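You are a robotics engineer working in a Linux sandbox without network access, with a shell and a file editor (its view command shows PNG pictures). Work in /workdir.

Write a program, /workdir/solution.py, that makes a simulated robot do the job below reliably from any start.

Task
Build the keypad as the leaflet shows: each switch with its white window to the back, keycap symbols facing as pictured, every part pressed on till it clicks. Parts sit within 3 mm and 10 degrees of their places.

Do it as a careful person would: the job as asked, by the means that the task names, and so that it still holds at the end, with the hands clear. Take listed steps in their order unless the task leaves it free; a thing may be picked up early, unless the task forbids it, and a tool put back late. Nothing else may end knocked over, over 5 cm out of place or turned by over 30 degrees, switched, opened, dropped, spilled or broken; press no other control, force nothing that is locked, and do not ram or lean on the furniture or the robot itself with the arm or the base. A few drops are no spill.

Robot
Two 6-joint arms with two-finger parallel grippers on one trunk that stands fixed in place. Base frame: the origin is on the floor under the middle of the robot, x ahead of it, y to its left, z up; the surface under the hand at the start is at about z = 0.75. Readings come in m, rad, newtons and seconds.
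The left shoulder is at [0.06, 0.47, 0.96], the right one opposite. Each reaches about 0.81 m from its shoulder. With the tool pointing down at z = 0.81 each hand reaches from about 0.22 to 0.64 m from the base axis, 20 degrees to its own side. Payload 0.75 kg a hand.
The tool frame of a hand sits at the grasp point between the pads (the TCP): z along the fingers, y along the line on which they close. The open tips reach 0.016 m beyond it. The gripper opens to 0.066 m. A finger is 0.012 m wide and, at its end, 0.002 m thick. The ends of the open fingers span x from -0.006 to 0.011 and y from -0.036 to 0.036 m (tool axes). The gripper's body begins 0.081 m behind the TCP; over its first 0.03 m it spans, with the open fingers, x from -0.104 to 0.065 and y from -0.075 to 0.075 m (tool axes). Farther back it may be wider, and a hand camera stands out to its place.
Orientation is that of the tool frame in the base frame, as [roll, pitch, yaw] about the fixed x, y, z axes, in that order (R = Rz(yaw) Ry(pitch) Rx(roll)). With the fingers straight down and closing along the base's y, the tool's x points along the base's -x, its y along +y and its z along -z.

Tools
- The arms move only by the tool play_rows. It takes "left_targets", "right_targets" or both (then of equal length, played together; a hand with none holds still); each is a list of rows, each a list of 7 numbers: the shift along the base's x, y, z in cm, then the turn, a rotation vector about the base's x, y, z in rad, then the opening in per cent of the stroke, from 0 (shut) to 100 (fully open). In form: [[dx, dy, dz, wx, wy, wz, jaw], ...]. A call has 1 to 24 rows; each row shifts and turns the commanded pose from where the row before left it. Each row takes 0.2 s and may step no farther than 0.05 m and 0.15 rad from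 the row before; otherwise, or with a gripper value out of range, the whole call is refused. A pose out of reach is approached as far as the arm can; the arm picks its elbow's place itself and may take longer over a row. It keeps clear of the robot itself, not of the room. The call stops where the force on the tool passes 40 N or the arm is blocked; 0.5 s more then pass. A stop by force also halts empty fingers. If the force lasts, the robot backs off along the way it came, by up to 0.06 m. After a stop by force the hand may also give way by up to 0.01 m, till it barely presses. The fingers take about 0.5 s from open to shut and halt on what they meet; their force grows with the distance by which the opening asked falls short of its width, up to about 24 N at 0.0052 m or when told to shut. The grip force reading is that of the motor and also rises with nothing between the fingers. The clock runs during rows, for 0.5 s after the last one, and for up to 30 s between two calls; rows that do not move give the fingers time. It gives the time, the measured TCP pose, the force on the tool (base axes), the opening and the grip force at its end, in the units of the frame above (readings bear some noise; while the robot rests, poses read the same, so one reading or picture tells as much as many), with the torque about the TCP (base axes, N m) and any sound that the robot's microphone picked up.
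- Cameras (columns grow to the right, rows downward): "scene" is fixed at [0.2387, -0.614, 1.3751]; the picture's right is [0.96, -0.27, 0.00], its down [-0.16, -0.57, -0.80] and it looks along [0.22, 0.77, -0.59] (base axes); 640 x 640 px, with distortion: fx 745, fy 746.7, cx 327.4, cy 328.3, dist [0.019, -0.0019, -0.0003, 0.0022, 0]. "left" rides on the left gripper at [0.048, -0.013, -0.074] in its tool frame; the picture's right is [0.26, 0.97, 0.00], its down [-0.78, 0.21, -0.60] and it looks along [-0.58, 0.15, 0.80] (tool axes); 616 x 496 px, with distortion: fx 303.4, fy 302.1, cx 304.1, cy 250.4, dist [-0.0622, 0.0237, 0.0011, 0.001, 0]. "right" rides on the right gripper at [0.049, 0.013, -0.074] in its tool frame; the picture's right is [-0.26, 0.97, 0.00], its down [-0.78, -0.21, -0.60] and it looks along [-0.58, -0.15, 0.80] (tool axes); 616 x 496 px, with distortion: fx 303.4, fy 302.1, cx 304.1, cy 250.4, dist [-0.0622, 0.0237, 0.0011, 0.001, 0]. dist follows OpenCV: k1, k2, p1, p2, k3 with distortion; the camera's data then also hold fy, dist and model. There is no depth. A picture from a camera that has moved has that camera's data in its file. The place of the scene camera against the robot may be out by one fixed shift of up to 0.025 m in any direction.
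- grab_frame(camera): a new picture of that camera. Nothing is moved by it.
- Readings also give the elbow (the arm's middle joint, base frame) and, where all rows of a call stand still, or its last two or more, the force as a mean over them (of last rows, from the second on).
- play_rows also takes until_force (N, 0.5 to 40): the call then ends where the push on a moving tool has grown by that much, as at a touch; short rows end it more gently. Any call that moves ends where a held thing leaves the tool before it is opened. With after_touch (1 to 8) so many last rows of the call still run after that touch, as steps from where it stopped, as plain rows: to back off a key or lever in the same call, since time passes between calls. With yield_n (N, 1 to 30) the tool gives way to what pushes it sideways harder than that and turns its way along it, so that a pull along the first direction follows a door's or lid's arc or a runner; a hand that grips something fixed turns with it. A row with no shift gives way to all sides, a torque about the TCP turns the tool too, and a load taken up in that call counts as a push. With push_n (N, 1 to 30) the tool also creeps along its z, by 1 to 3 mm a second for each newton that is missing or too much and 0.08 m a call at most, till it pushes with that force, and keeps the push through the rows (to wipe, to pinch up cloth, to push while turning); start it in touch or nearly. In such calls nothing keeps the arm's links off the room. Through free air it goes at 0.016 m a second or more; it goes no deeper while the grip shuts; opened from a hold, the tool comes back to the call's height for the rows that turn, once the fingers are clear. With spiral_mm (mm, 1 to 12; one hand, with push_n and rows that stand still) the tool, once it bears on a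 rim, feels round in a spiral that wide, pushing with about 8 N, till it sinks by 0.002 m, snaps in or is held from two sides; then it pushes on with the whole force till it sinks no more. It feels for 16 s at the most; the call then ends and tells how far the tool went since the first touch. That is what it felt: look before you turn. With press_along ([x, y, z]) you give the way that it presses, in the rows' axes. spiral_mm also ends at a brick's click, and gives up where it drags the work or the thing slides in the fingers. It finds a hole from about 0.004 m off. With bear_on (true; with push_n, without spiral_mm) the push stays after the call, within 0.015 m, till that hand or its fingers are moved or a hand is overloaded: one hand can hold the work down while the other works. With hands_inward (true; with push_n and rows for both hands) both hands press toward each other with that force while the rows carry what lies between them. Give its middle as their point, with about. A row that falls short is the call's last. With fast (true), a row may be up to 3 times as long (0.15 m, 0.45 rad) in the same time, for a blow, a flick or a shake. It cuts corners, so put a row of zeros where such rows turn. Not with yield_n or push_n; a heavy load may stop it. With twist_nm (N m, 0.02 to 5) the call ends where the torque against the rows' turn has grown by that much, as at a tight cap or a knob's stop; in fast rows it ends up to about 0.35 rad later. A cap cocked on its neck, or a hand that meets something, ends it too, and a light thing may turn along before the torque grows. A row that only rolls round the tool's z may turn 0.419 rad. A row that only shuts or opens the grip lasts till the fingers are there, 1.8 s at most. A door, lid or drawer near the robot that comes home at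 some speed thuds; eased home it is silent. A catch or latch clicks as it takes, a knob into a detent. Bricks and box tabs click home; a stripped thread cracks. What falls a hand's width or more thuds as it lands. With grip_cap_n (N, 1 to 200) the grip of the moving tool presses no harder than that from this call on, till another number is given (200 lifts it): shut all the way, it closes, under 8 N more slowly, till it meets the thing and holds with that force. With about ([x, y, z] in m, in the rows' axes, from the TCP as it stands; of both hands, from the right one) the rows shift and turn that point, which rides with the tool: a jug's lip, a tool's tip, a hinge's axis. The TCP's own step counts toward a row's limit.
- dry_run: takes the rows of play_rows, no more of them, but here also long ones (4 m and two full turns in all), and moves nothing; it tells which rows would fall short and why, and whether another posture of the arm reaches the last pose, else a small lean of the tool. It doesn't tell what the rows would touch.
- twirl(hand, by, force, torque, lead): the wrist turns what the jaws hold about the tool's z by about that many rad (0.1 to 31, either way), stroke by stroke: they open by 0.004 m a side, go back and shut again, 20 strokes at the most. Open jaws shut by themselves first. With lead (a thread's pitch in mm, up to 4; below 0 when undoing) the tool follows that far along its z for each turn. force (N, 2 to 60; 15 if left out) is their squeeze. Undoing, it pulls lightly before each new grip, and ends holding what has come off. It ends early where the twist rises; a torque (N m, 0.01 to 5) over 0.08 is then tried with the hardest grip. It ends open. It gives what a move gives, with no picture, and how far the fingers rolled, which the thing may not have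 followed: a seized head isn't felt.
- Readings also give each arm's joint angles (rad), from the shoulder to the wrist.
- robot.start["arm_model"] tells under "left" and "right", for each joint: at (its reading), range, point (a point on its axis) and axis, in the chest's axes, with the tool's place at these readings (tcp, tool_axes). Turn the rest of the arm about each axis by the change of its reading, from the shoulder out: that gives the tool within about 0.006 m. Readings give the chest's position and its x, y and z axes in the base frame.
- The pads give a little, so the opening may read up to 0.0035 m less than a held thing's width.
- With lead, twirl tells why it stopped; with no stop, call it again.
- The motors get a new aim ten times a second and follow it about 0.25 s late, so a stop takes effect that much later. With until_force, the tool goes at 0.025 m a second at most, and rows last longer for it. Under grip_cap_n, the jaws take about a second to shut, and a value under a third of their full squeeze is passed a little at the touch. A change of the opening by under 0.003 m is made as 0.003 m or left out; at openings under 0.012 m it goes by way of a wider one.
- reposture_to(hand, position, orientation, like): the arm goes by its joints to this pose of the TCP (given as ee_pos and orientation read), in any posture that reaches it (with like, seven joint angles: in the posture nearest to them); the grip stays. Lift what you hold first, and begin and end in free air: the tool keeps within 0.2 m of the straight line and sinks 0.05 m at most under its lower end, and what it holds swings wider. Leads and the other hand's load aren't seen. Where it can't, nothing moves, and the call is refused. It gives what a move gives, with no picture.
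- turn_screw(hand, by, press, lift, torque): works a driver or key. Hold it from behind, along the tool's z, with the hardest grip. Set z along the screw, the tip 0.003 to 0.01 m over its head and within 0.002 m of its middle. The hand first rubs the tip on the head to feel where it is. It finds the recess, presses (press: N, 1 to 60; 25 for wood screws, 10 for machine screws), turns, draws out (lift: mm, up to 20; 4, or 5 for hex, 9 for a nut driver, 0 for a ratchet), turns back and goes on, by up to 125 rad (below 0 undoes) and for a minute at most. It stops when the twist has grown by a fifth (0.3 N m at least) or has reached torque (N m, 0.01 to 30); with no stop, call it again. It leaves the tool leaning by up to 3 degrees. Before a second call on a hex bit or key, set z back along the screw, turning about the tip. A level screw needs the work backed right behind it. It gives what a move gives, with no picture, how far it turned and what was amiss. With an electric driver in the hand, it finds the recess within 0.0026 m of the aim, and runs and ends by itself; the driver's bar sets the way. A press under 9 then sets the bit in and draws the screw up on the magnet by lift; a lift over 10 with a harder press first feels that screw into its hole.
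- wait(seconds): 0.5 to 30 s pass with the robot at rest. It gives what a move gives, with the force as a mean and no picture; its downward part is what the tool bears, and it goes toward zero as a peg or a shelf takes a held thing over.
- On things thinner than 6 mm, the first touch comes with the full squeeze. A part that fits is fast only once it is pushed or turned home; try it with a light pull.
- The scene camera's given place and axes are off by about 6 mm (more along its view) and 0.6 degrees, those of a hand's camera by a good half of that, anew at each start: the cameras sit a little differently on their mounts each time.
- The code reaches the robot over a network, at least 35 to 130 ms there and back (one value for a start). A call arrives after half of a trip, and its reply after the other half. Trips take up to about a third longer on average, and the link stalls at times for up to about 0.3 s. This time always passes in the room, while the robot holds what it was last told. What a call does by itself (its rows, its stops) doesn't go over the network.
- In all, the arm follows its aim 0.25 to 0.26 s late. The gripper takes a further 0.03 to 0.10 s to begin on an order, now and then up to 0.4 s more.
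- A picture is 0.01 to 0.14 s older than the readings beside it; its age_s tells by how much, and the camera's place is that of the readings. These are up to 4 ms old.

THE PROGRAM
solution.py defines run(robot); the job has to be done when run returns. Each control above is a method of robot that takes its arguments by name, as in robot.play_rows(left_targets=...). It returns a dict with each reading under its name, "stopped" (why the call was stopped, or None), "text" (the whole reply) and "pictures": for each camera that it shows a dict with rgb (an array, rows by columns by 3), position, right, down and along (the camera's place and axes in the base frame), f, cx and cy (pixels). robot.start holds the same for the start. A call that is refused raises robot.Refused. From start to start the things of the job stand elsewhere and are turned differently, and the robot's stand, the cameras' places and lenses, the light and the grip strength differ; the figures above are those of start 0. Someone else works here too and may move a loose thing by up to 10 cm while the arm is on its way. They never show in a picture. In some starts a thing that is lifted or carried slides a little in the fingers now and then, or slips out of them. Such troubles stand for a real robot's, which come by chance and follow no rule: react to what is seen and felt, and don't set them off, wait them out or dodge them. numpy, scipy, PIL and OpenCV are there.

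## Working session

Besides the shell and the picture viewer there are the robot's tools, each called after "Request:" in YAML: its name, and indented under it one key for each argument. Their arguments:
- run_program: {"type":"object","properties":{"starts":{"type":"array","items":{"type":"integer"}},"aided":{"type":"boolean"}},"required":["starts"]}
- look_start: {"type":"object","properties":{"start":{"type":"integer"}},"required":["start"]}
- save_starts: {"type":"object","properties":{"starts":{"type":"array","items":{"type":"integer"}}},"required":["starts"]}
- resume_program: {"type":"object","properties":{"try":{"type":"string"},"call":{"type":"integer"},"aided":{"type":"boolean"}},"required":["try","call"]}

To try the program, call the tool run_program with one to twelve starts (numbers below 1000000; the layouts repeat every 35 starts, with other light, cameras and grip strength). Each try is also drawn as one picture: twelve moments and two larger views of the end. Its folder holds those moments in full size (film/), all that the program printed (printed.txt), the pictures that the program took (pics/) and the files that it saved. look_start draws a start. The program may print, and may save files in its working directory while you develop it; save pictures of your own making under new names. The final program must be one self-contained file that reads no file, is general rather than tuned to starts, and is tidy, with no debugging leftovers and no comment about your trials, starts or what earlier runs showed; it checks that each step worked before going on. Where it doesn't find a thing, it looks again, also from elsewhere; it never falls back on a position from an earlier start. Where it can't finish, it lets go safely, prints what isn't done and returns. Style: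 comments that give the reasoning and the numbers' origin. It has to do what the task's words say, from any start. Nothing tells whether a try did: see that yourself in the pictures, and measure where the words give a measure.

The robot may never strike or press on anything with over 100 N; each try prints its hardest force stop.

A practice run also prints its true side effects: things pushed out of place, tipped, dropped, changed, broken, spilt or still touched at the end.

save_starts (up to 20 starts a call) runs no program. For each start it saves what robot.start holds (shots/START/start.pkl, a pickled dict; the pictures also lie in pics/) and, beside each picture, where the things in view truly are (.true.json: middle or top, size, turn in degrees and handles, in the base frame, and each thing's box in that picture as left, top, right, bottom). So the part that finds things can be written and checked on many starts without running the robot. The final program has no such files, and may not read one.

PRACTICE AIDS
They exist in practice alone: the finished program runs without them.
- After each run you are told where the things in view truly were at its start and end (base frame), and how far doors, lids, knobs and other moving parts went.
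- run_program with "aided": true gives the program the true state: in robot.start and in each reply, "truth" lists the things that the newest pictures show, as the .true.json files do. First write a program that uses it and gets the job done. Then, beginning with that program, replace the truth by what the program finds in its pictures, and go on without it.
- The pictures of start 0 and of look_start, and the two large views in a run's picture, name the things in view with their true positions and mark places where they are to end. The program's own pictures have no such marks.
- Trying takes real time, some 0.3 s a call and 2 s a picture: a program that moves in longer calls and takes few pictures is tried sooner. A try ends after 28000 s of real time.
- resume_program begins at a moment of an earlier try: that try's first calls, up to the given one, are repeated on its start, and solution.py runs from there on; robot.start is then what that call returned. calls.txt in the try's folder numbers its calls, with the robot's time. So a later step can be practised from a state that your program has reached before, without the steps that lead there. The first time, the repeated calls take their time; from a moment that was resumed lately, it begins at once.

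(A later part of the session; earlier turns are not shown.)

```bash
cd /workdir && cat src/c_shapes.py src/h_table.py; cat dev/watch.py
```

```text
from a_geometry import *  #DEV
# ------------------------------------------------------------------ shapes

# What a surface looks like.
NOTHING, BODY, WHITE, DARK, METAL, MIRROR, TINTED, RIBBED, VAGUE = range(9)
# How far the edges of each can be trusted.
TRUST = np.array([1, 1, 1, 1, 1, 0.3, 0.3, 0.6, 0])


def ring(width, depth, z, radius=0.0, x=0.0, y=0.0, steps=2):
    """Corners, anticlockwise, of a level rectangle with rounded corners (mm)."""
    corners = []
    for k, (sx, sy) in enumerate([(1, 1), (-1, 1), (-1, -1), (1, -1)]):
        for a in (k + np.linspace(0, 1, steps + 1 if radius else 1)) * np.pi / 2:
            corners.append([x + sx * (width / 2 - radius) + radius * np.cos(a),
                            y + sy * (depth / 2 - radius) + radius * np.sin(a), z])
    return np.array(corners)


def disc(diameter, z, x=0.0, y=0.0, sides=20):
    a = np.arange(sides) * 2 * np.pi / sides
    return np.c_[x + diameter / 2 * np.cos(a), y + diameter / 2 * np.sin(a), np.full(sides, z)]


class Shape:
    """Convex blocks stacked along z, with flat marks on them. Faces that share a
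    label form one smooth surface and show no edge between them."""

    def __init__(self, scale=1.0):
        self.unit = scale * MM
        self.points = np.zeros((0, 3))
        self.faces, self.labels, self.spans = [], [], []
        self.normals, self.anchors = np.zeros((0, 3)), np.zeros((0, 3))
        self.looks = [NOTHING]

    def label(self, look):
        self.looks.append(look)
        return len(self.looks) - 1

    def face(self, corners, label, span):
        corners = np.asarray(corners) * self.unit
        normal = np.cross(corners, np.roll(corners, -1, 0)).sum(0)
        self.faces.append(len(self.points) + np.arange(len(corners)))
        self.points = np.vstack([self.points, corners])
        self.normals = np.vstack([self.normals, normal / norm(normal)])
        self.anchors = np.vstack([self.anchors, corners[0]])
        self.labels.append(label)
        self.spans.append(span)

    def block(self, low, high, look, top=None, plain=False):
        span = (low[0][2] * MM, high[0][2] * MM)
        side = self.label(look)
        for i in range(len(low)):
            self.face([low[i - 1], low[i], high[i], high[i - 1]], side, span)
        self.face(low[::-1], side if plain else self.label(look), span)
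        self.face(high, side if plain else self.label(look if top is None else top), span)
        return self

    def mark(self, corners, look):
        """A mark on the block added last."""
        self.face(corners, self.label(look), self.spans[-1])
        return self

    def facing(self, eye):
        """The faces seen from eye (own axes), farthest block first."""
        spans = np.array(self.spans)
        gap = np.maximum(spans[:, 0] - eye[2], eye[2] - spans[:, 1])
        front = np.einsum("ij,ij->i", self.normals, eye - self.anchors) > 0
        return [i for i in np.argsort(-gap, kind="stable") if front[i]]


# Sizes (mm) were fitted to close pictures, scaled by the usual key pitch of 19.05.
# The case's origin is the middle of its top, with x toward the shaft and y to the
# back; a part's origin is its middle.
CASE_HEIGHT = 22 * MM
KEY_X = (-38.05, -19.0, 0.05)
SHAFT_X = 36.0


def case_shape():
    edge = ring(120, 54, -1, 6, steps=4)
    shape = Shape().block(ring(120, 54, -22, 6, steps=4), edge, MIRROR, plain=True)
    shape.block(edge, ring(118, 52, 0, 5, steps=4), METAL)
    for x in KEY_X:
        shape.mark(ring(14.7, 14.7, 0, x=x), DARK)
    shape.block(disc(12.5, 0, SHAFT_X, sides=6), disc(12.5, 1, SHAFT_X, sides=6), MIRROR)
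    return shape.block(disc(6, 1, SHAFT_X, sides=12), disc(6, 13, SHAFT_X, sides=12), MIRROR)


def switch_shape():
    def stem(z):
        arm = np.array([[2, -0.6, z], [2, 0.6, z], [0.6, 0.6, z]])
        return np.vstack([arm @ rot_z(k * np.pi / 2).T for k in range(4)])

    shape = Shape(1.018).block(disc(4, -9, sides=8), disc(4, -5.6, sides=8), DARK, plain=True)
    shape.block(ring(13.5, 13.5, -5.6), ring(13.7, 13.7, -0.8), DARK, plain=True)
    shape.block(ring(15.6, 15.6, -0.8), ring(15.6, 15.6, 0), BODY)
    shape.block(ring(13.8, 13.8, 0, 0.6, steps=1), ring(13.35, 13.35, 5.3, 0.6, steps=1), BODY)
    shape.mark(ring(7.95, 3.25, 5.3, y=4.75), WHITE)
    return shape.block(stem(5.3), stem(9), TINTED)


def cap_shape(marks, look):
    shoulder = ring(14.9, 14.9, 3.9, 0.9)
    shape = Shape(1.015).block(ring(18, 18, -4.6, 1), shoulder, BODY)
    shape.mark(ring(4.6, 4.6, -4.6)[::-1], DARK)
    shape.block(shoulder, ring(14.4, 14.4, 4.6, 0.9), BODY, plain=True)
    for corners in marks:
        shape.mark(corners, look)
    return shape


def arrow(tip, base, half):
    corners = [(tip, 0, 4.6), (base, half, 4.6), (base, -half, 4.6)]
    return corners if tip > base else corners[::-1]


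def knob_shape():
    return Shape().block(disc(21.9, -7.3, sides=24), disc(21.6, 7.3, sides=24), RIBBED, top=BODY)
from f_parts import *  #DEV
# --------------------------------------------------------------- the table

# The map covers all that the arms reach, in cells of 2 mm.
MAP_CENTRE, MAP_HALF, CELL = np.array([0.42, 0.03, TABLE]), 0.46, 2 * MM


def distance_from(mask):
    return cv2.distanceTransform((~mask).astype(np.uint8), cv2.DIST_L2, 5) * CELL


class Table:
    """Where the wooden top is, what stands round it, and where it is bare."""

    def __init__(self, views):
        plans = [self.plan(view) for view in views]
        self.points = plans[0].points
        x = self.points[..., 0]
        # What stands hides wood in some views but never shows it in a wrong place.
        wood = np.any([plan.seen & (wooden(plan.image) > 0.5) for plan in plans], 0)
        wood = distance_from(distance_from(~wood) > 7 * MM) < 8 * MM
        _, labels, stats, _ = cv2.connectedComponentsWithStats(wood.astype(np.uint8))
        top = labels == 1 + stats[1:, cv2.CC_STAT_AREA].argmax()
        # Closing over 4 cm takes in whatever lies on the top or at its edge.
        self.top = distance_from(distance_from(top) > 0.04) > 0.04
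        ends = np.where(self.top, x, 0).max(0)[np.abs(self.points[0, :, 1] - 0.05) < 0.15]
        self.leaflet = np.percentile(ends, 30)
        # The leaflet leans back by 15 degrees. Its neighbours on the bench stand up
        # to 0.11 high, and from 0.2 in front of it.
        beyond = np.minimum(distance_from(self.top) / np.tan(15 * DEG), 0.28)
        self.around = np.where(x > self.leaflet, beyond,
                               np.minimum(beyond, 0.11) * (x > self.leaflet - 0.2))
        self.bare = np.zeros_like(self.top)
        for plan in plans:
            self.note(plan)

    @staticmethod
    def plan(view):
        plan = Plan(view, MAP_CENTRE, MAP_HALF, CELL)
        offset = plan.points - view.pose.p
        plan.seen &= np.hypot(offset[..., 0], offset[..., 1]) < -1.4 * offset[..., 2]
        plan.image = cv2.GaussianBlur(plan.image, (0, 0), 1.3)
        return plan

    def note(self, plan):
        """Bare is what looks like wood and has no edge but the thin streaks of its grain."""
        shade = np.log(plan.image + 12)
        slope = np.hypot(cv2.Sobel(shade, -1, 1, 0), cv2.Sobel(shade, -1, 0, 1)).max(2) / 8
        seen = distance_from(~plan.seen) > 3 * CELL
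        marked = ((wooden(plan.image) < 0.5) | (slope > 0.04)).astype(np.float32)
        self.bare[seen] = (self.top & (cv2.GaussianBlur(marked, (0, 0), 2) < 0.45))[seen]
        self.room = distance_from(~self.bare)
        # Things on the top are under 0.026 high; the inside of a rack looks bare.
        self.height = self.around + np.where(self.room > 0.01, 0.011, 0.026)

    def at(self, layer, points):
        cells = np.round((np.asarray(points)[..., :2] - self.points[0, 0, :2]) / CELL).astype(int)
        cells = np.clip(cells, 0, len(layer) - 1)
        return layer[cells[..., 0], cells[..., 1]]


def sightings(view, part, table):
    """Blobs of the part's colour and size on the wooden top, as (merit, place)."""
    image = cv2.GaussianBlur(view.image, (0, 0), 0.8)
    free = np.ones(image.shape[:2], np.uint8)
    for cover in view.covers:
        paint(free, cover, 0)
    free = cv2.erode(free, np.ones((5, 5)))
    mask = cv2.morphologyEx((colouring(part, image) > 0.5) * free, cv2.MORPH_CLOSE, np.ones((3, 3)))
    wood, found = wooden(image), []
    for contour in cv2.findContours(mask, cv2.RETR_EXTERNAL, cv2.CHAIN_APPROX_SIMPLE)[0]:
        centre, sides, _ = cv2.minAreaRect(contour)
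        place = view.on_level(centre, TABLE + 0.012)
        if min(sides) < 3 or not table.at(table.top, place):
            continue
        pixel = ((place - view.pose.p) @ view.pose.R[:, 2]) / view.focal[0]
        misfit = np.log((np.array(sides) + 1) * pixel / (part.width + MM))
        around = view.project(place + disc(50, -8, sides=24) * MM)
        around = around[view.inside(around)].astype(int)[:, ::-1]
        shown = free[tuple(around.T)]
        merit = (np.exp(-0.5 * misfit @ misfit / 0.3 ** 2)
                 * (wood[tuple(around.T)] @ shown + 1) / (shown.sum() + 2))
        if merit > 0.05:
            found.append((merit, place))
    return found


def leads(views, part, table):
    """Places where the part may be, the likeliest first. A drawing on the leaflet
    lands on another place of the table from every view, so it finds no support."""
    found = [sightings(view, part, table) for view in views]
    ranked = []
    for _, place in itertools.chain(*found):
        near = [max([merit for merit, other in some if norm(other - place) < 0.018], default=0)
                for some in found]
        ranked.append((sum(near) / (1 + sum(view.shows(place) for view in views)), place))
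    chosen = []
    for merit, place in sorted(ranked, key=lambda lead: -lead[0]):
        if all(norm(place - other) > 0.02 for other in chosen):
            chosen.append(place)
    leads.last = sorted([m for m, p in ranked if any(p is c for c in chosen)])[::-1]  #DEV
    return chosen[:3]


def case_sightings(view, centre, half, count):
    """Level poses at which the edges in the picture run like the case's outline and
    its three holes. Directions are taken twice over, so that their sign drops out."""
    cell = 1.5 * MM
    plan = Plan(view, np.r_[centre[:2], TABLE + CASE_HEIGHT], half, cell)
    shade = np.log(plan.image + 12)
    gx, gy = cv2.Sobel(shade, -1, 0, 1) / 8, cv2.Sobel(shade, -1, 1, 0) / 8
    xx, yy, xy = (gx * gx).sum(2), (gy * gy).sum(2), (gx * gy).sum(2)
    cos, sin = (cv2.GaussianBlur(f / (xx + yy + 0.05 ** 2) * plan.seen, (0, 0), 1.3)
                for f in (xx - yy, 2 * xy))
    marks = []
    for corners, weight in [(ring(119, 53, 0), 1)] + [(ring(15, 15, 0, x=x), 2.5) for x in KEY_X]:
        for a, b in zip(corners, np.roll(corners, 1, 0)):
            sign = 1 if a[0] == b[0] else -1
            marks += [(x, y, weight * sign) for x, y, _ in np.linspace(a, b, int(norm(a - b)))]
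    marks, match = np.array(marks), []
    for yaw in np.arange(0, 360, 5) * DEG:
        cells = np.round(marks[:, :2] @ rot_z(yaw)[:2, :2].T * MM / cell).astype(int) + 46
        kernel = np.zeros((93, 93), np.float32)
        np.add.at(kernel, tuple(cells.T), marks[:, 2] / np.abs(marks[:, 2]).sum())
        field = (cos * np.cos(2 * yaw) + sin * np.sin(2 * yaw)).astype(np.float32)
        match.append(cv2.filter2D(field, -1, kernel, borderType=cv2.BORDER_CONSTANT))
    match, found = np.array(match), []
    for _ in range(count):
        k, i, j = np.unravel_index(match.argmax(), match.shape)
        found.append(Pose(plan.place([i, j]), rot_z(k * 5 * DEG)))
        match[np.arange(k - 3, k + 4) % 72, max(i - 6, 0):i + 7, max(j - 6, 0):j + 7] = -1
    return found


def metal_share(view, case):
    """How much of the case's top is in view, and how much of that is not wood."""
    rim = case(np.vstack([np.linspace([-52, y, 0], [52, y, 0], 12) for y in (-19, 19)]) * MM)
    shown = view.shows(rim)
    metal = 1 - wooden(view.sample(view.project(rim)[None])[0])
    return shown.mean(), (metal @ shown + 0.5) / (shown.sum() + 1)


def find_case(view, group, centre, half):
    """The score and pose of the case, with the parts in it, within half of centre.
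    A rack has edges much like it, but is of wood."""
    results = []
    for start in case_sightings(view, centre, half + 0.065, 4):
        pose, edges = fit(view, group, start, [0.015] * 3 + [4 * DEG] * 3,
                          reaches=(6, 4, 3, 2, 1.2, 0.8))
        shown, metal = metal_share(view, pose)
        results.append((edges * min(1, 0.4 + shown) * min(1, 0.4 + metal), pose))
    return best(results)


def follow_case(view, group, last):
    """The score and pose of the case, within some millimetres of where it was."""
    start = last if last.tilt > 4 * DEG else Pose(last.p, rot_z(last.yaw))
    pose, edges = max((fit(view, group, pose, [5 * MM] * 3 + [2 * DEG] * 3, None, (4, 3, 2, 1.2, 0.8))
                       for pose in (start, slide(view, group, start, 8 * MM))), key=lambda r: r[1])
    return edges * min(1, 0.5 + metal_share(view, pose)[1]), pose


def case_leads(views, group, table):
    found = [find_case(view, group, view.on_level(view.centre - [0, 110], TABLE), 0.17)
             for view in views]
    chosen = []
    case_leads.last = found  #DEV
    for score, pose in sorted(found, key=lambda result: -result[0]):
        if table.at(table.top, pose.p) and all(norm(pose.p - other) > 0.04 for other in chosen):
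            chosen.append(np.r_[pose.p[:2], TABLE + CASE_HEIGHT])
    return chosen[:3]
"""Development wrapper: runs the job with logs (out.txt, trace.txt, log.pkl)."""
import sys,os,time,pickle,traceback; sys.path.insert(0,'/workdir/src'); sys.path.insert(0,'/workdir/dev')
import j_job
from j_job import *
np.set_printoptions(precision=1,suppress=True,linewidth=200)
def nm(n): return n.replace('key switch','switch').replace('keycap','cap').replace('volume ','').replace('keypad ','')
class Watch:
    def __init__(s,robot):
        s.T={}; s.log=[]; s.f=open('out.txt','w'); s.tf=open('trace.txt','w'); s.t=0; s.calls=0
        s.truth(robot.start.get('truth')); j_job.note=s.note
        w=s
        def trace(h,rows,r):
            w.t=r['t']; print('   #',h.side[0],len(rows),np.sum(rows,0)[:3]*10,'->',h.pose.p*1000,'F',h.force,'w',round(h.width*1000,1),'aim-q',(h.aim-h.q)*1000,(r['stopped'] or '')[:80],[l for l in r['text'].splitlines() if l.startswith('heard')] or '',file=w.tf,flush=True)
        Arm.trace=trace
        Hand.saw=staticmethod(s.saw)
    def truth(s,t):
        if t: s.T.update({nm(x['name']):x for x in t})
    def saw(s,h,v,pic,truth):
        s.truth(truth)
        png=cv2.imencode('.png',np.clip(np.round(v.rgb),0,255).astype('uint8'))[1]
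        s.log.append(dict(pic,rgb=None,png=png,truth=dict(s.T),width=v.width,side=h.side,view=v,gains=h.gains,notes=[],held=h.held and h.held.name,held_at=h.held_at and Pose(h.held_at.p,h.held_at.R)))
    def rel(s,p):
        if p.name not in s.T or 'case' not in s.T: return ''
        c=s.T['case']; t=s.T[p.name]; c=Pose(c['centre'],rot_z(c['yaw']*DEG))
        return f"TRUE {(c.inv()(np.array(t['centre']))*1000-[0,0,5]-p.seat.p*1000*[1,1,0])} y{wrap(t['yaw']*DEG-c.yaw)/DEG:.0f} T{t['tilt']}"
    def err(s,p,pose):
        if pose is None: return 'none'
        o=f"{pose.p*1000} y{pose.yaw/DEG:.0f} T{pose.tilt/DEG:.0f}"
        t=s.T.get(p.name)
        if t: o+=f" ERR {(pose.p-t['centre'])*1000-[0,0,5*(p.kind=='case')]} y{wrap(pose.yaw-t['yaw']*DEG)/DEG:.0f} T{t['tilt']}"
        return o
    def note(s,what,*a):
        def yl(R): return f"y{np.arctan2(-R[0,1],R[1,1])/DEG:.0f}/l{np.arcsin(-R[2,0])/DEG:.0f}"
        if what in('spot','track'):
            s.log[-1]['notes'].append((what,a[0].name,a[1],a[2],a[0].pose)); a=(a[0].name,round(a[1],2),s.err(a[0],a[2]))
        elif what=='in hand':
            s.log[-1]['notes'].append((what,a[0].name,a[1],a[3],None)); r=a[2].hand.inv()@a[3]
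            a=(a[0].name,round(a[1],2),r.p*1000,rotvec(r.R@DOWN)[:2]/DEG if abs(wrap(Pose(R=r.R@DOWN).yaw))<1.6 else rotvec(r.R@pointing(np.pi))[:2]/DEG)
        elif what=='gauge': a=(a[1].p*1000,rotvec(a[1].R)/DEG,s.rel(a[0]),'F',a[2])
        elif what=='lowered': return
        elif what=='SEATED': a=(a[0].name,s.rel(a[0]))
        elif what=='ferry': a=(a[0].name,round(a[1],1))+((a[2].side,yl(a[3]),'->',a[4]*1000,yl(a[5])) if a[1]<1e9 else ())
        elif what=='survey':
            j=a[0]; t=j.plan.table; o=[f"leaflet {t.leaflet:.3f}"]
            for p in j.plan.loose+[j.case]:
                tr=s.T.get(p.name); o.append(p.name.replace(' switch','S').replace(' cap','C')+':'+','.join(f"{norm((l-tr['centre'])[:2])*1000:.0f}" if tr else str(l[:2]*1000) for l in p.leads))
            a=o; s.log[-1]['table']=dict(top=t.top,bare=t.bare.copy(),around=t.around.astype('f'))
        a=[x.name if isinstance(x,Part) else round(float(x),2) if isinstance(x,(float,np.floating)) else np.array(x) if isinstance(x,list) and x and isinstance(x[0],float) else x for x in a]
        for f in (s.f,s.tf): print(f"{s.t:.0f}s v{len(s.log)-1}",what,*a,file=f,flush=True)
    def done(s):
        for d in s.log:
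            v=d.pop('view'); d.update(campose=v.pose,hand=v.hand,read=v.read,covers=v.covers)
        pickle.dump(s.log,open('log.pkl','wb'))
def run(robot):
    w=Watch(robot)
    try: j_job.run(robot)
    except Exception: w.note('CRASH',traceback.format_exc()); raise
    finally: w.done()
```

```bash
cd /workdir && grep -n "SETBACK\|set down\|gripped\|ferry" runs/026_start56/out.txt | tail -42; echo; grep -n -B6 -A6 "stopped" runs/026_start56/trace.txt | cut -c1-220 | head -70
```

```text
11:56s v10 ferry blue switch 4.4 left y179/l-35 -> [490. 380. 750.] y-60/l50
14:70s v12 gripped blue switch 14.2 [-2.3 -0.  -1.4]
15:80s v12 set down blue switch [ 2.2 -2.3  6. ] [-11.9  -0.1  16.9] 9.95
17:86s v13 ferry blue switch 0.8 left y30/l-0 -> [300. 110. 750.] y-60/l-35
20:99s v15 gripped blue switch 14.4 [-0.1  0.  -0.1]
21:106s v15 set down blue switch [ 1.1 -1.9  0.3] [-10.   15.3   6.8] 7.34
23:112s v16 ferry blue switch 0.2 left y32/l-15 -> [320. 190. 750.] y-60/l-15
26:122s v18 gripped blue switch 14.6 [ 0.9 -0.2 -0.2]
27:129s v18 set down blue switch [ 0.7 -0.   2.7] [-1.7  2.  11.5] 0.97
29:134s v19 ferry blue switch 1.1 left y28/l15 -> [290.  40. 750.] y-60/l15
32:144s v21 gripped blue switch 14.4 [-0.2  0.6 -0.6]
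33:152s v21 set down blue switch [-0.5 -0.2  3.9] [-6.6 11.2 13.3] 0.83
35:156s v22 ferry blue switch 1.3 left y-151/l27 -> [420. 430. 750.] y30/l27
38:167s v24 gripped blue switch 14.2 [ 0.4 -0.8  0.5]
39:177s v24 set down blue switch [0.9 1.2 1.5] [-8.3  1.2 16.5] 0.77
41:182s v25 ferry blue switch 2.6 left y-129/l-0 -> [440. 490. 750.] y-0/l-27
44:199s v27 gripped blue switch 14.4 [-0.2 -1.1 -0.3]
45:208s v27 set down blue switch [11.7  0.4 13.2] [-21.7  -0.7  31.1] 5.68
47:213s v28 ferry blue switch 2.5 left y157/l15 -> [310. 140. 750.] y-60/l-27
51:229s v31 ferry blue switch 3.9 left y-4/l-0 -> [440. 370. 750.] y30/l27
54:244s v33 gripped blue switch 14.4 [0.7 0.5 0.6]
55:251s v33 set down blue switch [ 1.2 -0.3 -0.6] [-6.9  1.5  7.7] 5.83
57:256s v34 ferry blue switch 0.5 left y-149/l35 -> [470. 430. 750.] y-60/l35
60:269s v36 gripped blue switch 14.0 [0.3 0.4 0.1]
61:277s v36 set down blue switch [2.  1.2 5.2] [-9.1  2.1 16.1] 1.72
63:282s v37 ferry blue switch 2.6 left y-83/l15 -> [310. 140. 750.] y-60/l-15
66:290s v39 gripped blue switch 14.4 [-1.   0.4 -1.2]
67:297s v39 set down blue switch [ 1.  -0.9  1.4] [-4.3  5.1  7.8] 2.33
69:302s v40 ferry blue switch 1.5 left y-59/l-15 -> [330. 210. 750.] y-30/l-15
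72:310s v42 gripped blue switch 14.2 [-0.1 -1.2  0.6]
73:316s v42 set down blue switch [-0.4  0.2 -1.7] [-2.3  2.2  4.7] 0.79
75:322s v43 ferry blue switch 1.5 left y60/l27 -> [420. 180. 750.] y-0/l27
78:332s v45 gripped blue switch 14.4 [-1.7  0.8  0.1]
79:339s v45 set down blue switch [ 0.2  2.2 -0.5] [-6.9  7.9 10.2] 0.55
81:344s v46 ferry blue switch 1.8 left y-180/l-0 -> [470. 490. 750.] y-30/l-35
84:360s v48 gripped blue switch 14.4 [0.5 0.4 0.7]
88:426s v58 ferry blue switch 3.1 left y-138/l-35 -> [490. 390. 750.] y90/l50
91:438s v60 gripped blue switch 14.2 [-0.6  0.5 -1.2]
92:450s v60 set down blue switch [ 1.  -0.1 -1.2] [-6.4  2.3  4.6] 17.5

150-213s v28 ferry blue switch 2.5 left y157/l15 -> [310. 140. 750.] y-60/l-27
151-   # l 24 [ 29.2  -4.3 -21. ] -> [459.9 489.2 790. ] F [0.1 0.8 2.6] w 42.0 aim-q [  9.   10.3 -70.6  -8.1  83.1   9.8]  
152-220s v29 track blue switch 1.5 [456.1 487.7 761.5] y180 T26 ERR [ 0.1 -3.3  2.5] y2 T25
153-   # l 2 [ -1.9  -4.7 -23. ] -> [460.6 489.6 776.8] F [-9.7  1.  20.7] w 41.6 aim-q [ 12.2  13.  -49.2   2.   57.3  -9.1]  
154-222s v30 track blue switch 1.55 [456.5 488.4 760.7] y-180 T25 ERR [ 0.5 -2.6  1.7] y2 T25
155-   # l 1 [ 0.9 -2.2 -3.8] -> [459.9 489.5 777.1] F [-20.6  -0.1  27.1] w 41.2 aim-q [  9.5   8.5 -38.3   3.8  35.3 -14.8]  
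156:   # l 4 [ -2.    0.1 -17.1] -> [460.8 493.  777.4] F [-2.9 -0.8  4. ] w 30.0 aim-q [ 11.2  27.  -12.3   7.1 -15.2 -12.7] stopped in row 4 (left hand): the force on the tool passed its limit at 40 N (th 
157-   # l 1 [0. 0. 0.] -> [460.8 492.9 777.4] F [-4.3  0.6  3. ] w 30.0 aim-q [ -0.2 -20.   -8.   -0.1   2.   -0.2]  
158-   # l 2 [0. 0. 0.] -> [459.4 490.3 777.5] F [-1.7 -2.4  6.6] w 38.2 aim-q [ -5.5 -19.2  -9.9  -2.5  -2.   -2.2]  
159-   # l 6 [ 2.7 -4.1 46.6] -> [460.6 490.1 814.7] F [ 0.3 -0.2 -5. ] w 39.0 aim-q [  1.9 -36.7 -17.6   3.   11.3  -6.1]  
160-   # l 5 [  2.7  -5.5 -10.6] -> [471.3 480.6 809.4] F [ 8.7 -0.6 -2.8] w 66.0 aim-q [ -6.  -24.5  -3.8   6.5   3.5  -8.4]  
161-229s v31 spot blue switch 1.48 [455.2 488.9 760.4] y179 T30 ERR [-0.8 -2.1  1.4] y1 T25
162-229s v31 ferry blue switch 3.9 left y-4/l-0 -> [440. 370. 750.] y30/l27
--
271-   # l 1 [-0.2  0.6 -0. ] -> [427.2 175.5 761.2] F [-3.   2.7  1.4] w 30.8 aim-q [  0.  -17.2  -5.4  -0.7  -0.4   1.8]  
272-   # l 1 [-0.2 -0.1 -0.2] -> [427.4 176.  761.2] F [-3.6  3.9  2. ] w 30.8 aim-q [  0.3 -15.1  -9.8   3.3   5.   -0.1]  
273-   # l 2 [0. 0. 0.] -> [427.1 177.  761.3] F [-5.   5.4 -0.2] w 14.4 aim-q [ -0.2 -16.4  -7.5   6.   -2.6  -1.3]  
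274-360s v48 gripped blue switch 14.4 [0.5 0.4 0.7]
275-   # l 3 [ 1.9 -0.5 37.3] -> [425.2 178.9 787.2] F [ 0.4 -0.3 -5.3] w 14.4 aim-q [  1.  -37.5 -12.9  -0.5  -1.2   0.3]  
276-   # l 23 [ 51.7 312.1 -11.3] -> [472.7 486.8 811.2] F [-5.8 -2.6 22.4] w 14.4 aim-q [-11.2  12.8  18.6   5.8 -42.7  -9. ]  
277:   # l 5 [ -5.1   4.8 -39.2] -> [472.2 486.5 811.8] F [ 0.2 -0.4  2.7] w 14.4 aim-q [-17.8  67.7  14.   11.1 -93.4  -7.2] stopped in row 5 (left hand): the force on the tool passed its limit at 43 N (th 
278-   # l 1 [0. 0. 0.] -> [472.2 486.5 811.8] F [ 0.  -0.6  2.4] w 14.4 aim-q [  0. -20.  -8.   0.   2.   0.]  
279-   # l 3 [ 1.5 -0.1 24.8] -> [470.7 486.6 826.1] F [ 0.   0.5 -5.4] w 14.4 aim-q [  0.4 -43.4 -10.9  -1.3   3.7  -7.8]  
280-   # l 5 [ -3.    4.3 -38.6] -> [473.5 487.  811.6] F [-5.6 -2.  17.6] w 14.4 aim-q [-10.2  11.8   5.1   5.4 -27.5  -6.7]  
281:   # l 5 [ -5.3   4.4 -42.7] -> [473.3 486.8 811.9] F [ 5.6 -0.6  2.9] w 14.4 aim-q [-16.5  78.3   1.2  10.2 -73.4  -5.1] stopped in row 5 (left hand): the force on the tool passed its limit at 47 N (th 
282-   # l 1 [0. 0. 0.] -> [473.3 486.8 811.9] F [ 6.1 -1.4  3.2] w 14.4 aim-q [  0. -20.  -8.   0.   2.   0.]  
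283-   # l 2 [ 1.5 -0.1 24.8] -> [471.9 486.9 826.7] F [-0.8  0.1 -5.5] w 14.4 aim-q [  0.3 -39.9 -14.5  -1.    7.3  -1.3]  
284-   # l 5 [ -4.1   4.  -40. ] -> [474.3 487.8 811.7] F [-8.6 -1.2 17.1] w 14.4 aim-q [ -8.2  14.7   2.8   5.4 -21.4  -1.6]  
285:   # l 5 [ -4.5   3.5 -42.3] -> [474.1 487.6 812. ] F [-1.2  0.   3.5] w 14.4 aim-q [-15.4  78.2   2.7  12.4 -71.7  -4.8] stopped in row 5 (left hand): the force on the tool passed its limit at 45 N (th 
286-   # l 1 [0. 0. 0.] -> [474.  487.6 812. ] F [-0.3 -0.7  2.6] w 14.4 aim-q [ -0.  -19.7  -8.6  -0.    2.3  -0.1]  
287-   # l 2 [ 1.4 -0.1 24.8] -> [473.3 487.4 828.1] F [ 5.2 -0.6 -4.8] w 14.4 aim-q [ -0.2 -39.1 -10.6  -1.    3.9   1.9]  
288-   # l 5 [ -5.1   3.3 -40.9] -> [474.6 487.5 812.1] F [-10.9  -0.6  18.2] w 14.4 aim-q [ -9.8  15.8   2.5   7.  -20.5  -2.8]  
289:   # l 5 [ -4.4   3.9 -42.3] -> [474.4 487.1 812.3] F [4.3 0.5 2.7] w 14.4 aim-q [-16.3  80.    1.3  11.8 -69.8  -7.1] stopped in row 5 (left hand): the force on the tool passed its limit at 48 N (th 
290-   # l 15 [ -33.9 -316.5   17.3] -> [448.3 168.5 818.1] F [ 8.4 -7.6 -1.4] w 14.4 aim-q [  1.2 -31.5  -6.6  -1.9   4.5  10.8]  
291-386s v49 spot blue switch 0.0 none
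292-   # l 10 [-85.1  78.7 147.7] -> [363.8 243.7 970.7] F [ 6.6 -5.2  0.3] w 66.0 aim-q [ -4.8 -22.7  -0.8   4.2   2.2  -1.6]  
293-   # l 7 [72.1  3.   2. ] -> [441.9 246.9 972. ] F [ 6.1 -4.1  1.6] w 66.0 aim-q [  2.2 -12.3 -11.7  -1.4   0.7   1.8]  
294-   # l 10 [ -20.1 -190.6    0.6] -> [421.3  58.8 973.2] F [-8.8 10.4 -4. ] w 66.0 aim-q [  2.3  -6.7 -19.   -2.2  -1.5   1.9]  
295-   # l 7 [-72.3 -13.8  -4.7] -> [344.8  47.5 969.4] F [-11.4  13.8  -4.6] w 66.0 aim-q [  4.6 -21.5  -7.4   2.4  -0.6  -2. ]  
```

```bash
cd /workdir && head -40 runs/026_start51/out.txt | cut -c1-200; cat src/d_vision.py | sed -n 1,240p
```

```text
15s v3 calibrated left 0.98 [ 96.  101.6 104.4] [1.  1.1 1.  1. ] 1
31s v7 calibrated right 0.98 [ 94.7 100.9 108.5] [0.4 0.6 0.6 0.5] 1
31s v7 survey leaflet 0.610 blueS:7 orangeS:9 purpleS:6 yellowC:11 greenC:5 redC:10 knob:206,5 case:5,257
39s v8 spot case 0.71 [455.  146.2 776.1] y-89 T3 ERR [-4.   6.2  4.1] y1 T0
39s v8 level right [2.5 1.3 0. ] -1.34
51s v9 spot case 0.7 [459.3 142.8 771.7] y-89 T1 ERR [ 0.3  2.8 -0.3] y1 T0
51s v9 level left [-1.2  0.6  0. ] 1.23
51s v9 survey leaflet 0.588 blueS:5 orangeS:3 purpleS:9 yellowC:7 greenC:4 redC:6 knob:205,2,438 case:6,252
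51s v9 builder [1.5 4.8]
58s v10 spot blue switch 1.58 [521.8  64.7 762.2] y77 T0 ERR [-2.2  1.7  3.2] y1 T0
58s v10 ferry blue switch 0.0 left y77/l-0 -> [250. 140. 750.] y-60/l-0
66s v11 spot blue switch 1.64 [522.8  64.  759.7] y76 T0 ERR [-1.2  1.   0.7] y0 T0
66s v11 ferry blue switch 0.0 left y76/l-0 -> [250. 140. 750.] y-60/l-0
72s v12 spot blue switch 1.63 [522.2  64.  759.9] y77 T0 ERR [-1.8  1.   0.9] y1 T0
72s v12 ferry blue switch 0.0 left y167/l-15 -> [260. 130. 750.] y-60/l-15
78s v13 track blue switch 1.6 [522.9  64.8 758.5] y76 T0 ERR [-1.1  1.8 -0.5] y-0 T0
80s v14 track blue switch 1.66 [523.3  64.8 758.9] y76 T0 ERR [-0.7  1.8 -0.1] y0 T0
84s v14 gripped blue switch 14.3 [-0.3 -0.5 -0.6]
94s v14 set down blue switch [-0.4  1.5  0.6] [ 3.3 -5.   8.5] 1.03
99s v15 spot blue switch 1.71 [258.3 131.7 760.2] y-149 T1 ERR [0.3 1.7 1.2] y1 T0
99s v15 ferry blue switch 0.0 left y-149/l15 -> [440. 420. 750.] y-30/l15
103s v16 track blue switch 1.72 [257.7 132.3 760.5] y-150 T1 ERR [-0.3  2.3  1.5] y0 T0
105s v17 track blue switch 1.67 [257.8 131.9 759.9] y-150 T1 ERR [-0.2  1.9  0.9] y0 T0
109s v17 gripped blue switch 14.3 [ 0.6  0.1 -0.2]
118s v17 set down blue switch [-2.4 -1.1  0.7] [-8.9 -0.7 10. ] 1.23
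123s v18 spot blue switch 1.71 [437.1 419.7 761.2] y-29 T0 ERR [-0.9 -0.3  2.2] y1 T0
123s v18 ferry blue switch 0.5 left y61/l27 -> [250.  70. 750.] y-120/l27
128s v19 track blue switch 1.71 [440.3 421.  760.9] y-29 T1 ERR [2.3 1.  1.9] y1 T0
130s v20 track blue switch 1.71 [440.4 421.  761.4] y-29 T2 ERR [2.4 1.  2.4] y1 T0
134s v20 gripped blue switch 14.3 [-0.  -0.2 -0.1]
145s v20 set down blue switch [ 0.9 -1.3  0.6] [-1.9  4.1  8.9] 1.6
150s v21 spot blue switch 1.59 [252.1  71.3 760.7] y152 T1 ERR [-0.9  2.3  1.7] y1 T0
150s v21 ferry blue switch 1.1 left y152/l35 -> [250. -10. 750.] y-120/l35
155s v22 track blue switch 1.7 [253.   72.1 760.8] y152 T1 ERR [-0.   3.1  1.8] y1 T0
156s v23 track blue switch 1.72 [253.1  71.8 760.4] y152 T1 ERR [0.1 2.8 1.4] y1 T0
160s v23 gripped blue switch 14.3 [0.8 0.5 1. ]
168s v23 set down blue switch [-2.3 -0.2  0.3] [-5.   9.   8.8] 1.23
174s v24 spot blue switch 1.66 [249.5  -8.4 760.2] y-119 T0 ERR [-0.5  2.6  1.2] y-0 T0
174s v24 ferry blue switch 2.0 left y-119/l42 -> [310.  90. 750.] y-120/l42
177s v25 track blue switch 1.72 [246.8  -9.8 760.4] y-117 T1 ERR [-3.2  1.2  1.4] y2 T0
from c_shapes import *  #DEV
# ---------------------------------------------------------------- pictures

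HIDDEN = 255


class View:
    """One picture, with the camera's lens and its place."""

    def __init__(self, picture):
        self.rgb = picture["rgb"]
        self.image = cv2.GaussianBlur(self.rgb.astype(np.float32), (0, 0), 0.6)
        self.size = np.array(self.rgb.shape[1::-1])
        self.focal = np.array([picture["f"], picture["fy"]])
        self.centre = np.array([picture["cx"], picture["cy"]])
        self.dist = np.array(picture["dist"], float)
        axes = np.array([picture["right"], picture["down"], picture["along"]]).T
        self.pose = Pose(picture["position"], Rotation.from_matrix(axes).as_matrix())
        self.covers = []
        self.grain = float(np.median(np.abs(self.rgb - self.image)) / np.median(self.image) * 100)

    def project(self, points):
        local = (np.asarray(points) - self.pose.p) @ self.pose.R
        x, y = np.moveaxis(local[..., :2] / np.maximum(local[..., 2:], 1e-3), -1, 0)
        k1, k2, p1, p2 = self.dist[:4]
        # The lens formula holds only within the picture, where r2 stays under 2.5.
        r2 = np.minimum(x * x + y * y, 2.5)
        gain = 1 + r2 * (k1 + k2 * r2) + 2 * np.clip(p1 * y + p2 * x, -0.02, 0.02)
        return np.stack([x * gain + p2 * r2, y * gain + p1 * r2], -1) * self.focal + self.centre

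    def rays(self, pixels):
        flat = ((np.asarray(pixels, float) - self.centre) / self.focal).reshape(-1, 1, 2)
        flat = cv2.undistortPoints(flat, np.eye(3), self.dist)[:, 0]
        rays = np.c_[flat, np.ones(len(flat))] @ self.pose.R.T
        return rays / np.linalg.norm(rays, axis=1, keepdims=True)

    def on_level(self, pixel, z):
        ray = self.rays(pixel)[0]
        return self.pose.p + ray * (z - self.pose.p[2]) / min(ray[2], -0.05)

    def sample(self, pixels):
        pixels = pixels.astype(np.float32)
        return cv2.remap(self.image, pixels[..., 0], pixels[..., 1], cv2.INTER_CUBIC,
                         borderMode=cv2.BORDER_REPLICATE)

    def inside(self, pixels, margin=3):
        return np.all((pixels >= margin) & (pixels < self.size - margin), -1)

    def shows(self, points):
        """Whether each point is in the picture and not behind a finger."""
        pixels = self.project(np.atleast_2d(points))
        hidden = [any(cv2.pointPolygonTest(cover, tuple(pixel), False) > 0 for cover in self.covers)
                  for pixel in pixels]
        return np.squeeze(self.inside(pixels) & ~np.array(hidden))


def paint(canvas, corners, value):
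    cv2.fillPoly(canvas, [np.round(np.clip(corners, -2e4, 2e4) * 16).astype(np.int32)],
                 value, shift=4)


def draw(view, items, origin, size, zoom=1):
    """Surface labels of items, a list of (shape, pose), in a window of the view;
    also their looks, and the faces drawn as (item, face, label)."""
    canvas = np.zeros((size[1] * zoom, size[0] * zoom), np.uint8)
    looks, drawn = [NOTHING], []
    for n, (shape, pose) in enumerate(items):
        corners = (view.project(pose(shape.points)) - origin + 0.5) * zoom - 0.5
        for i in shape.facing(pose.inv()(view.pose.p)):
            label = shape.labels[i] + len(looks) - 1
            paint(canvas, corners[shape.faces[i]], label)
            drawn.append((n, i, label))
        looks += shape.looks[1:]
    return canvas, np.array(looks), drawn


def window(view, items, margin):
    pixels = view.project(np.vstack([pose(shape.points) for shape, pose in items]))
    low = np.clip(pixels.min(0) - margin, 0, view.size - 2).astype(int)
    high = np.clip(pixels.max(0) + margin, low + 2, view.size).astype(int)
    return low, high - low


class Outline:
    """Points along the edges of items that the view should show, every 2 pixels."""

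    def __init__(self, view, items, covers):
        origin, size = window(view, items, 6)
        zoom = 3 if size.max() < 200 else 2
        canvas, looks, drawn = draw(view, items, origin, size, zoom)
        for cover in covers:
            corners = (cover - origin + 0.5) * zoom - 0.5
            paint(canvas, corners, HIDDEN)
            cv2.polylines(canvas, [corners.astype(np.int32)], True, HIDDEN, 3 * zoom)
        first = np.cumsum([0] + [len(shape.points) for shape, _ in items])
        corners = np.vstack([pose(shape.points) for shape, pose in items])
        faces = [items[n][0].faces[i] + first[n] for n, i, _ in drawn]
        a, b = np.concatenate(faces), np.concatenate([np.roll(f, -1) for f in faces])
        label = np.repeat([d[2] for d in drawn], [len(f) for f in faces])
        pixels = view.project(corners)
        count = np.clip(np.linalg.norm(pixels[a] - pixels[b], axis=1) / 2, 1, 200).astype(int)
        edge = np.repeat(np.arange(len(a)), count)
        share = (np.arange(len(edge)) - (np.cumsum(count) - count)[edge] + 0.5) / count[edge]
        along = (corners[b] - corners[a])[edge]
        points = corners[a][edge] + share[:, None] * along
        at = view.project(points)
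        step = view.project(points + 0.01 * along) - at
        normals = step[:, ::-1] * [-1, 1] / np.maximum(np.hypot(*step.T), 1e-9)[:, None]

        def labels(offset):
            spot = ((at + offset * normals - origin + 0.5) * zoom).astype(int)
            spot = np.clip(spot, 0, size * zoom - 1)
            return canvas[spot[:, 1], spot[:, 0]]

        inner, outer = labels(-0.8), labels(0.8)
        keep = view.inside(at) & (inner == label[edge]) & (outer < inner)
        keep[keep] = TRUST[looks[inner[keep]]] * TRUST[looks[outer[keep]]] > 0
        self.points, self.normals, self.edge = points[keep], normals[keep], edge[keep]
        self.inner, self.outer = looks[inner[keep]], looks[outer[keep]]
        self.ends = (a[edge][keep], b[edge][keep], share[keep])  #DEV


def edge_offsets(view, pixels, normals, edge, reach):
    """How far along its normal the likeliest edge lies from each pixel, and a
    weight from 0 to 1 for how clear that edge is."""
    steps = np.arange(-np.ceil(2 * reach) - 1.5, np.ceil(2 * reach) + 2, 0.5)
    profile = view.sample(pixels[:, None] + steps[None, :, None] * normals[:, None])
    slope = profile[:, 2:] - profile[:, :-2]
    # Grain averages out along an edge.
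    total, count = slope.copy(), np.ones(len(edge))
    for k in (1, 2):
        same = edge[k:] == edge[:-k]
        total[k:] += slope[:-k] * same[:, None, None]
        total[:-k] += slope[k:] * same[:, None, None]
        count[k:] += same
        count[:-k] += same
    strength = np.linalg.norm(total, axis=2) / count[:, None]
    left, mid, right = strength[:, :-2], strength[:, 1:-1], strength[:, 2:]
    offset = steps[2:-2] + 0.25 * (left - right) / np.minimum(left - 2 * mid + right, -1e-6)
    floor = 1.5 + 3.0 / np.sqrt(count)
    clear = mid ** 2 / (mid ** 2 + floor[:, None] ** 2 * 2)
    merit = ((mid >= left) & (mid > right)) * clear * mid ** 0.5 \
        * np.exp(-0.5 * (steps[2:-2] / reach) ** 2)
    rows, best = np.arange(len(edge)), merit.argmax(1)
    found = merit[rows, best] > 0
    return np.where(found, offset[rows, best], 0), clear[rows, best] * found


def slopes(view, points, normals, pivot):
    """Pixels moved along the normals per shift of the points and turn about pivot."""
    local = (points - view.pose.p) @ view.pose.R
    n = normals * view.focal / local[:, 2:]
    shift = np.c_[n, -(n * local[:, :2]).sum(1) / local[:, 2]] @ view.pose.R.T
    return np.c_[shift, np.cross(points - pivot, shift)]


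def fit(view, parts, pose, spread, prior=None, reaches=(3, 2, 1.2, 0.8), covers=None,
        axes=np.eye(3)):
    """Move a rigid group, a list of (shape, pose in the group), onto the picture's
    edges. spread (m and rad, along and about axes) is how far it may lie from prior. Gives
    the pose and the share of its outline that was found."""
    prior = prior or pose
    both = np.kron(np.eye(2), axes)
    stiff = both / np.asarray(spread, float) ** 2 @ both.T
    score = 0.0
    for reach in reaches:
        line = Outline(view, [(shape, pose @ place) for shape, place in parts],
                       view.covers if covers is None else covers)
        if len(line.points) < 12:
            return pose, 0.0
        own = pose.inv()(line.points)
        trust = np.minimum(TRUST[line.inner], TRUST[line.outer])
        for _ in range(2):
            pixels = view.project(pose(own))
            offset, clear = edge_offsets(view, pixels, line.normals, line.edge, reach)
            J = slopes(view, pose(own), line.normals, pose.p)
            step = np.zeros(6)
            for _ in range(4):
                miss = offset - J @ step
                # Neighbouring points err alike, so each counts as good to a pixel only.
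                weight = trust * clear / (1 + (miss / (0.5 * reach)) ** 2) ** 2
                step = np.linalg.solve((J.T * weight) @ J + stiff,
                                       J.T @ (weight * offset) + stiff @ prior.minus(pose))
            pose = pose.moved(step[:3], step[3:])
        score = np.average(clear * np.exp(-0.5 * (miss / 0.6) ** 2), weights=trust)
    fit.last = (line, pixels + offset[:, None] * line.normals, weight, J, stiff)  #DEV
    return pose, float(score)


class Plan:
    """A square of a level plane as the view shows it, rows along x and columns along y."""

    def __init__(self, view, centre, half, cell):
        self.cell = cell
        self.corner = np.asarray(centre) - [half, half, 0]
        steps = np.arange(int(2 * half / cell) + 1)
        self.points = self.place(np.stack(np.meshgrid(steps, steps, indexing="ij"), -1))
        pixels = view.project(self.points).astype(np.float32)
        free = np.ones(view.rgb.shape[:2], np.uint8)
        for cover in view.covers:
            paint(free, cover, 0)
        free = cv2.erode(free, np.ones((7, 7)), borderValue=0)
        ahead = (self.points - view.pose.p) @ view.pose.R[:, 2] > 0.02
        self.seen = ahead & (cv2.remap(free, pixels[..., 0], pixels[..., 1], cv2.INTER_NEAREST) > 0)
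        blur = 0.35 * cell * view.focal[0] / (view.pose.p[2] - centre[2])
        self.image = cv2.remap(cv2.GaussianBlur(view.image, (0, 0), blur),
                               pixels[..., 0], pixels[..., 1], cv2.INTER_LINEAR)

    def place(self, cells):
        cells = np.asarray(cells)
        return self.corner + np.concatenate([cells, 0 * cells[..., :1]], -1) * self.cell


def slide(view, parts, pose, reach):
    """The group moved across the picture, by up to reach (m), to where its outline
    meets the most contrast."""
    line = Outline(view, [(shape, pose @ place) for shape, place in parts], view.covers)
    if len(line.points) < 12:
        return pose
    distance = norm(pose.p - view.pose.p)
    span = min(reach * view.focal[0] / distance, 45)
    steps = np.arange(-int(span / 1.5), int(span / 1.5) + 1) * 1.5
    shifts = np.array(list(itertools.product(steps, steps)))
    some = slice(0, None, 1 + len(line.points) // 150)
    pixels, normals = view.project(line.points[some]) + shifts[:, None], line.normals[some]
    a, b = (np.log(view.sample(pixels + k * normals).clip(0) + 12) for k in (1.5, -1.5))
    trust = np.minimum(TRUST[line.inner], TRUST[line.outer])[some]
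    contrast = np.tanh(np.linalg.norm(a - b, axis=2) / 0.4) @ trust
    best = shifts[(contrast * (1 - 0.1 * (shifts ** 2).sum(1) / span ** 2)).argmax()]
    return Pose(view.pose.p + view.rays(view.project(pose.p) + best)[0] * distance, pose.R)


def silhouette(view, shape, pose):
    return cv2.convexHull(view.project(pose(shape.points)).astype(np.float32))[:, 0]
```

```bash
cd /workdir && python dev/map.py 026_start56 026_start51 2>&1 | tail -3; ls runs/026_start56; cat dev/map.py
```

```text
calls.txt
film
film.png
log.pkl
out.txt
pics
printed.txt
res.txt
solution.py
trace.txt
import sys; sys.path.insert(0,'/workdir/dev')
from data import *
ims=[]
for pat in sys.argv[1:]:
    L=runlog(pat); d=[d for d in L if 'table' in d][1]; t=d['table']
    im=np.zeros(t['top'].shape+(3,),'uint8'); im[...,0]=np.clip(t['around']*900,0,255); im[t['top']]=(40,40,200); im[t['bare']]=(90,160,90)
    for n,x in d['truth'].items():
        if any(k in n for k in('switch','cap','knob','case')) and 'rack' not in n: cv2.circle(im,(int((x['centre'][1]+.43)/.002),int((x['centre'][0]+.04)/.002)),3,(255,255,255),-1)
    ims.append(label(im[70:400][::-1,::-1],pat))
show(ims,4)
```

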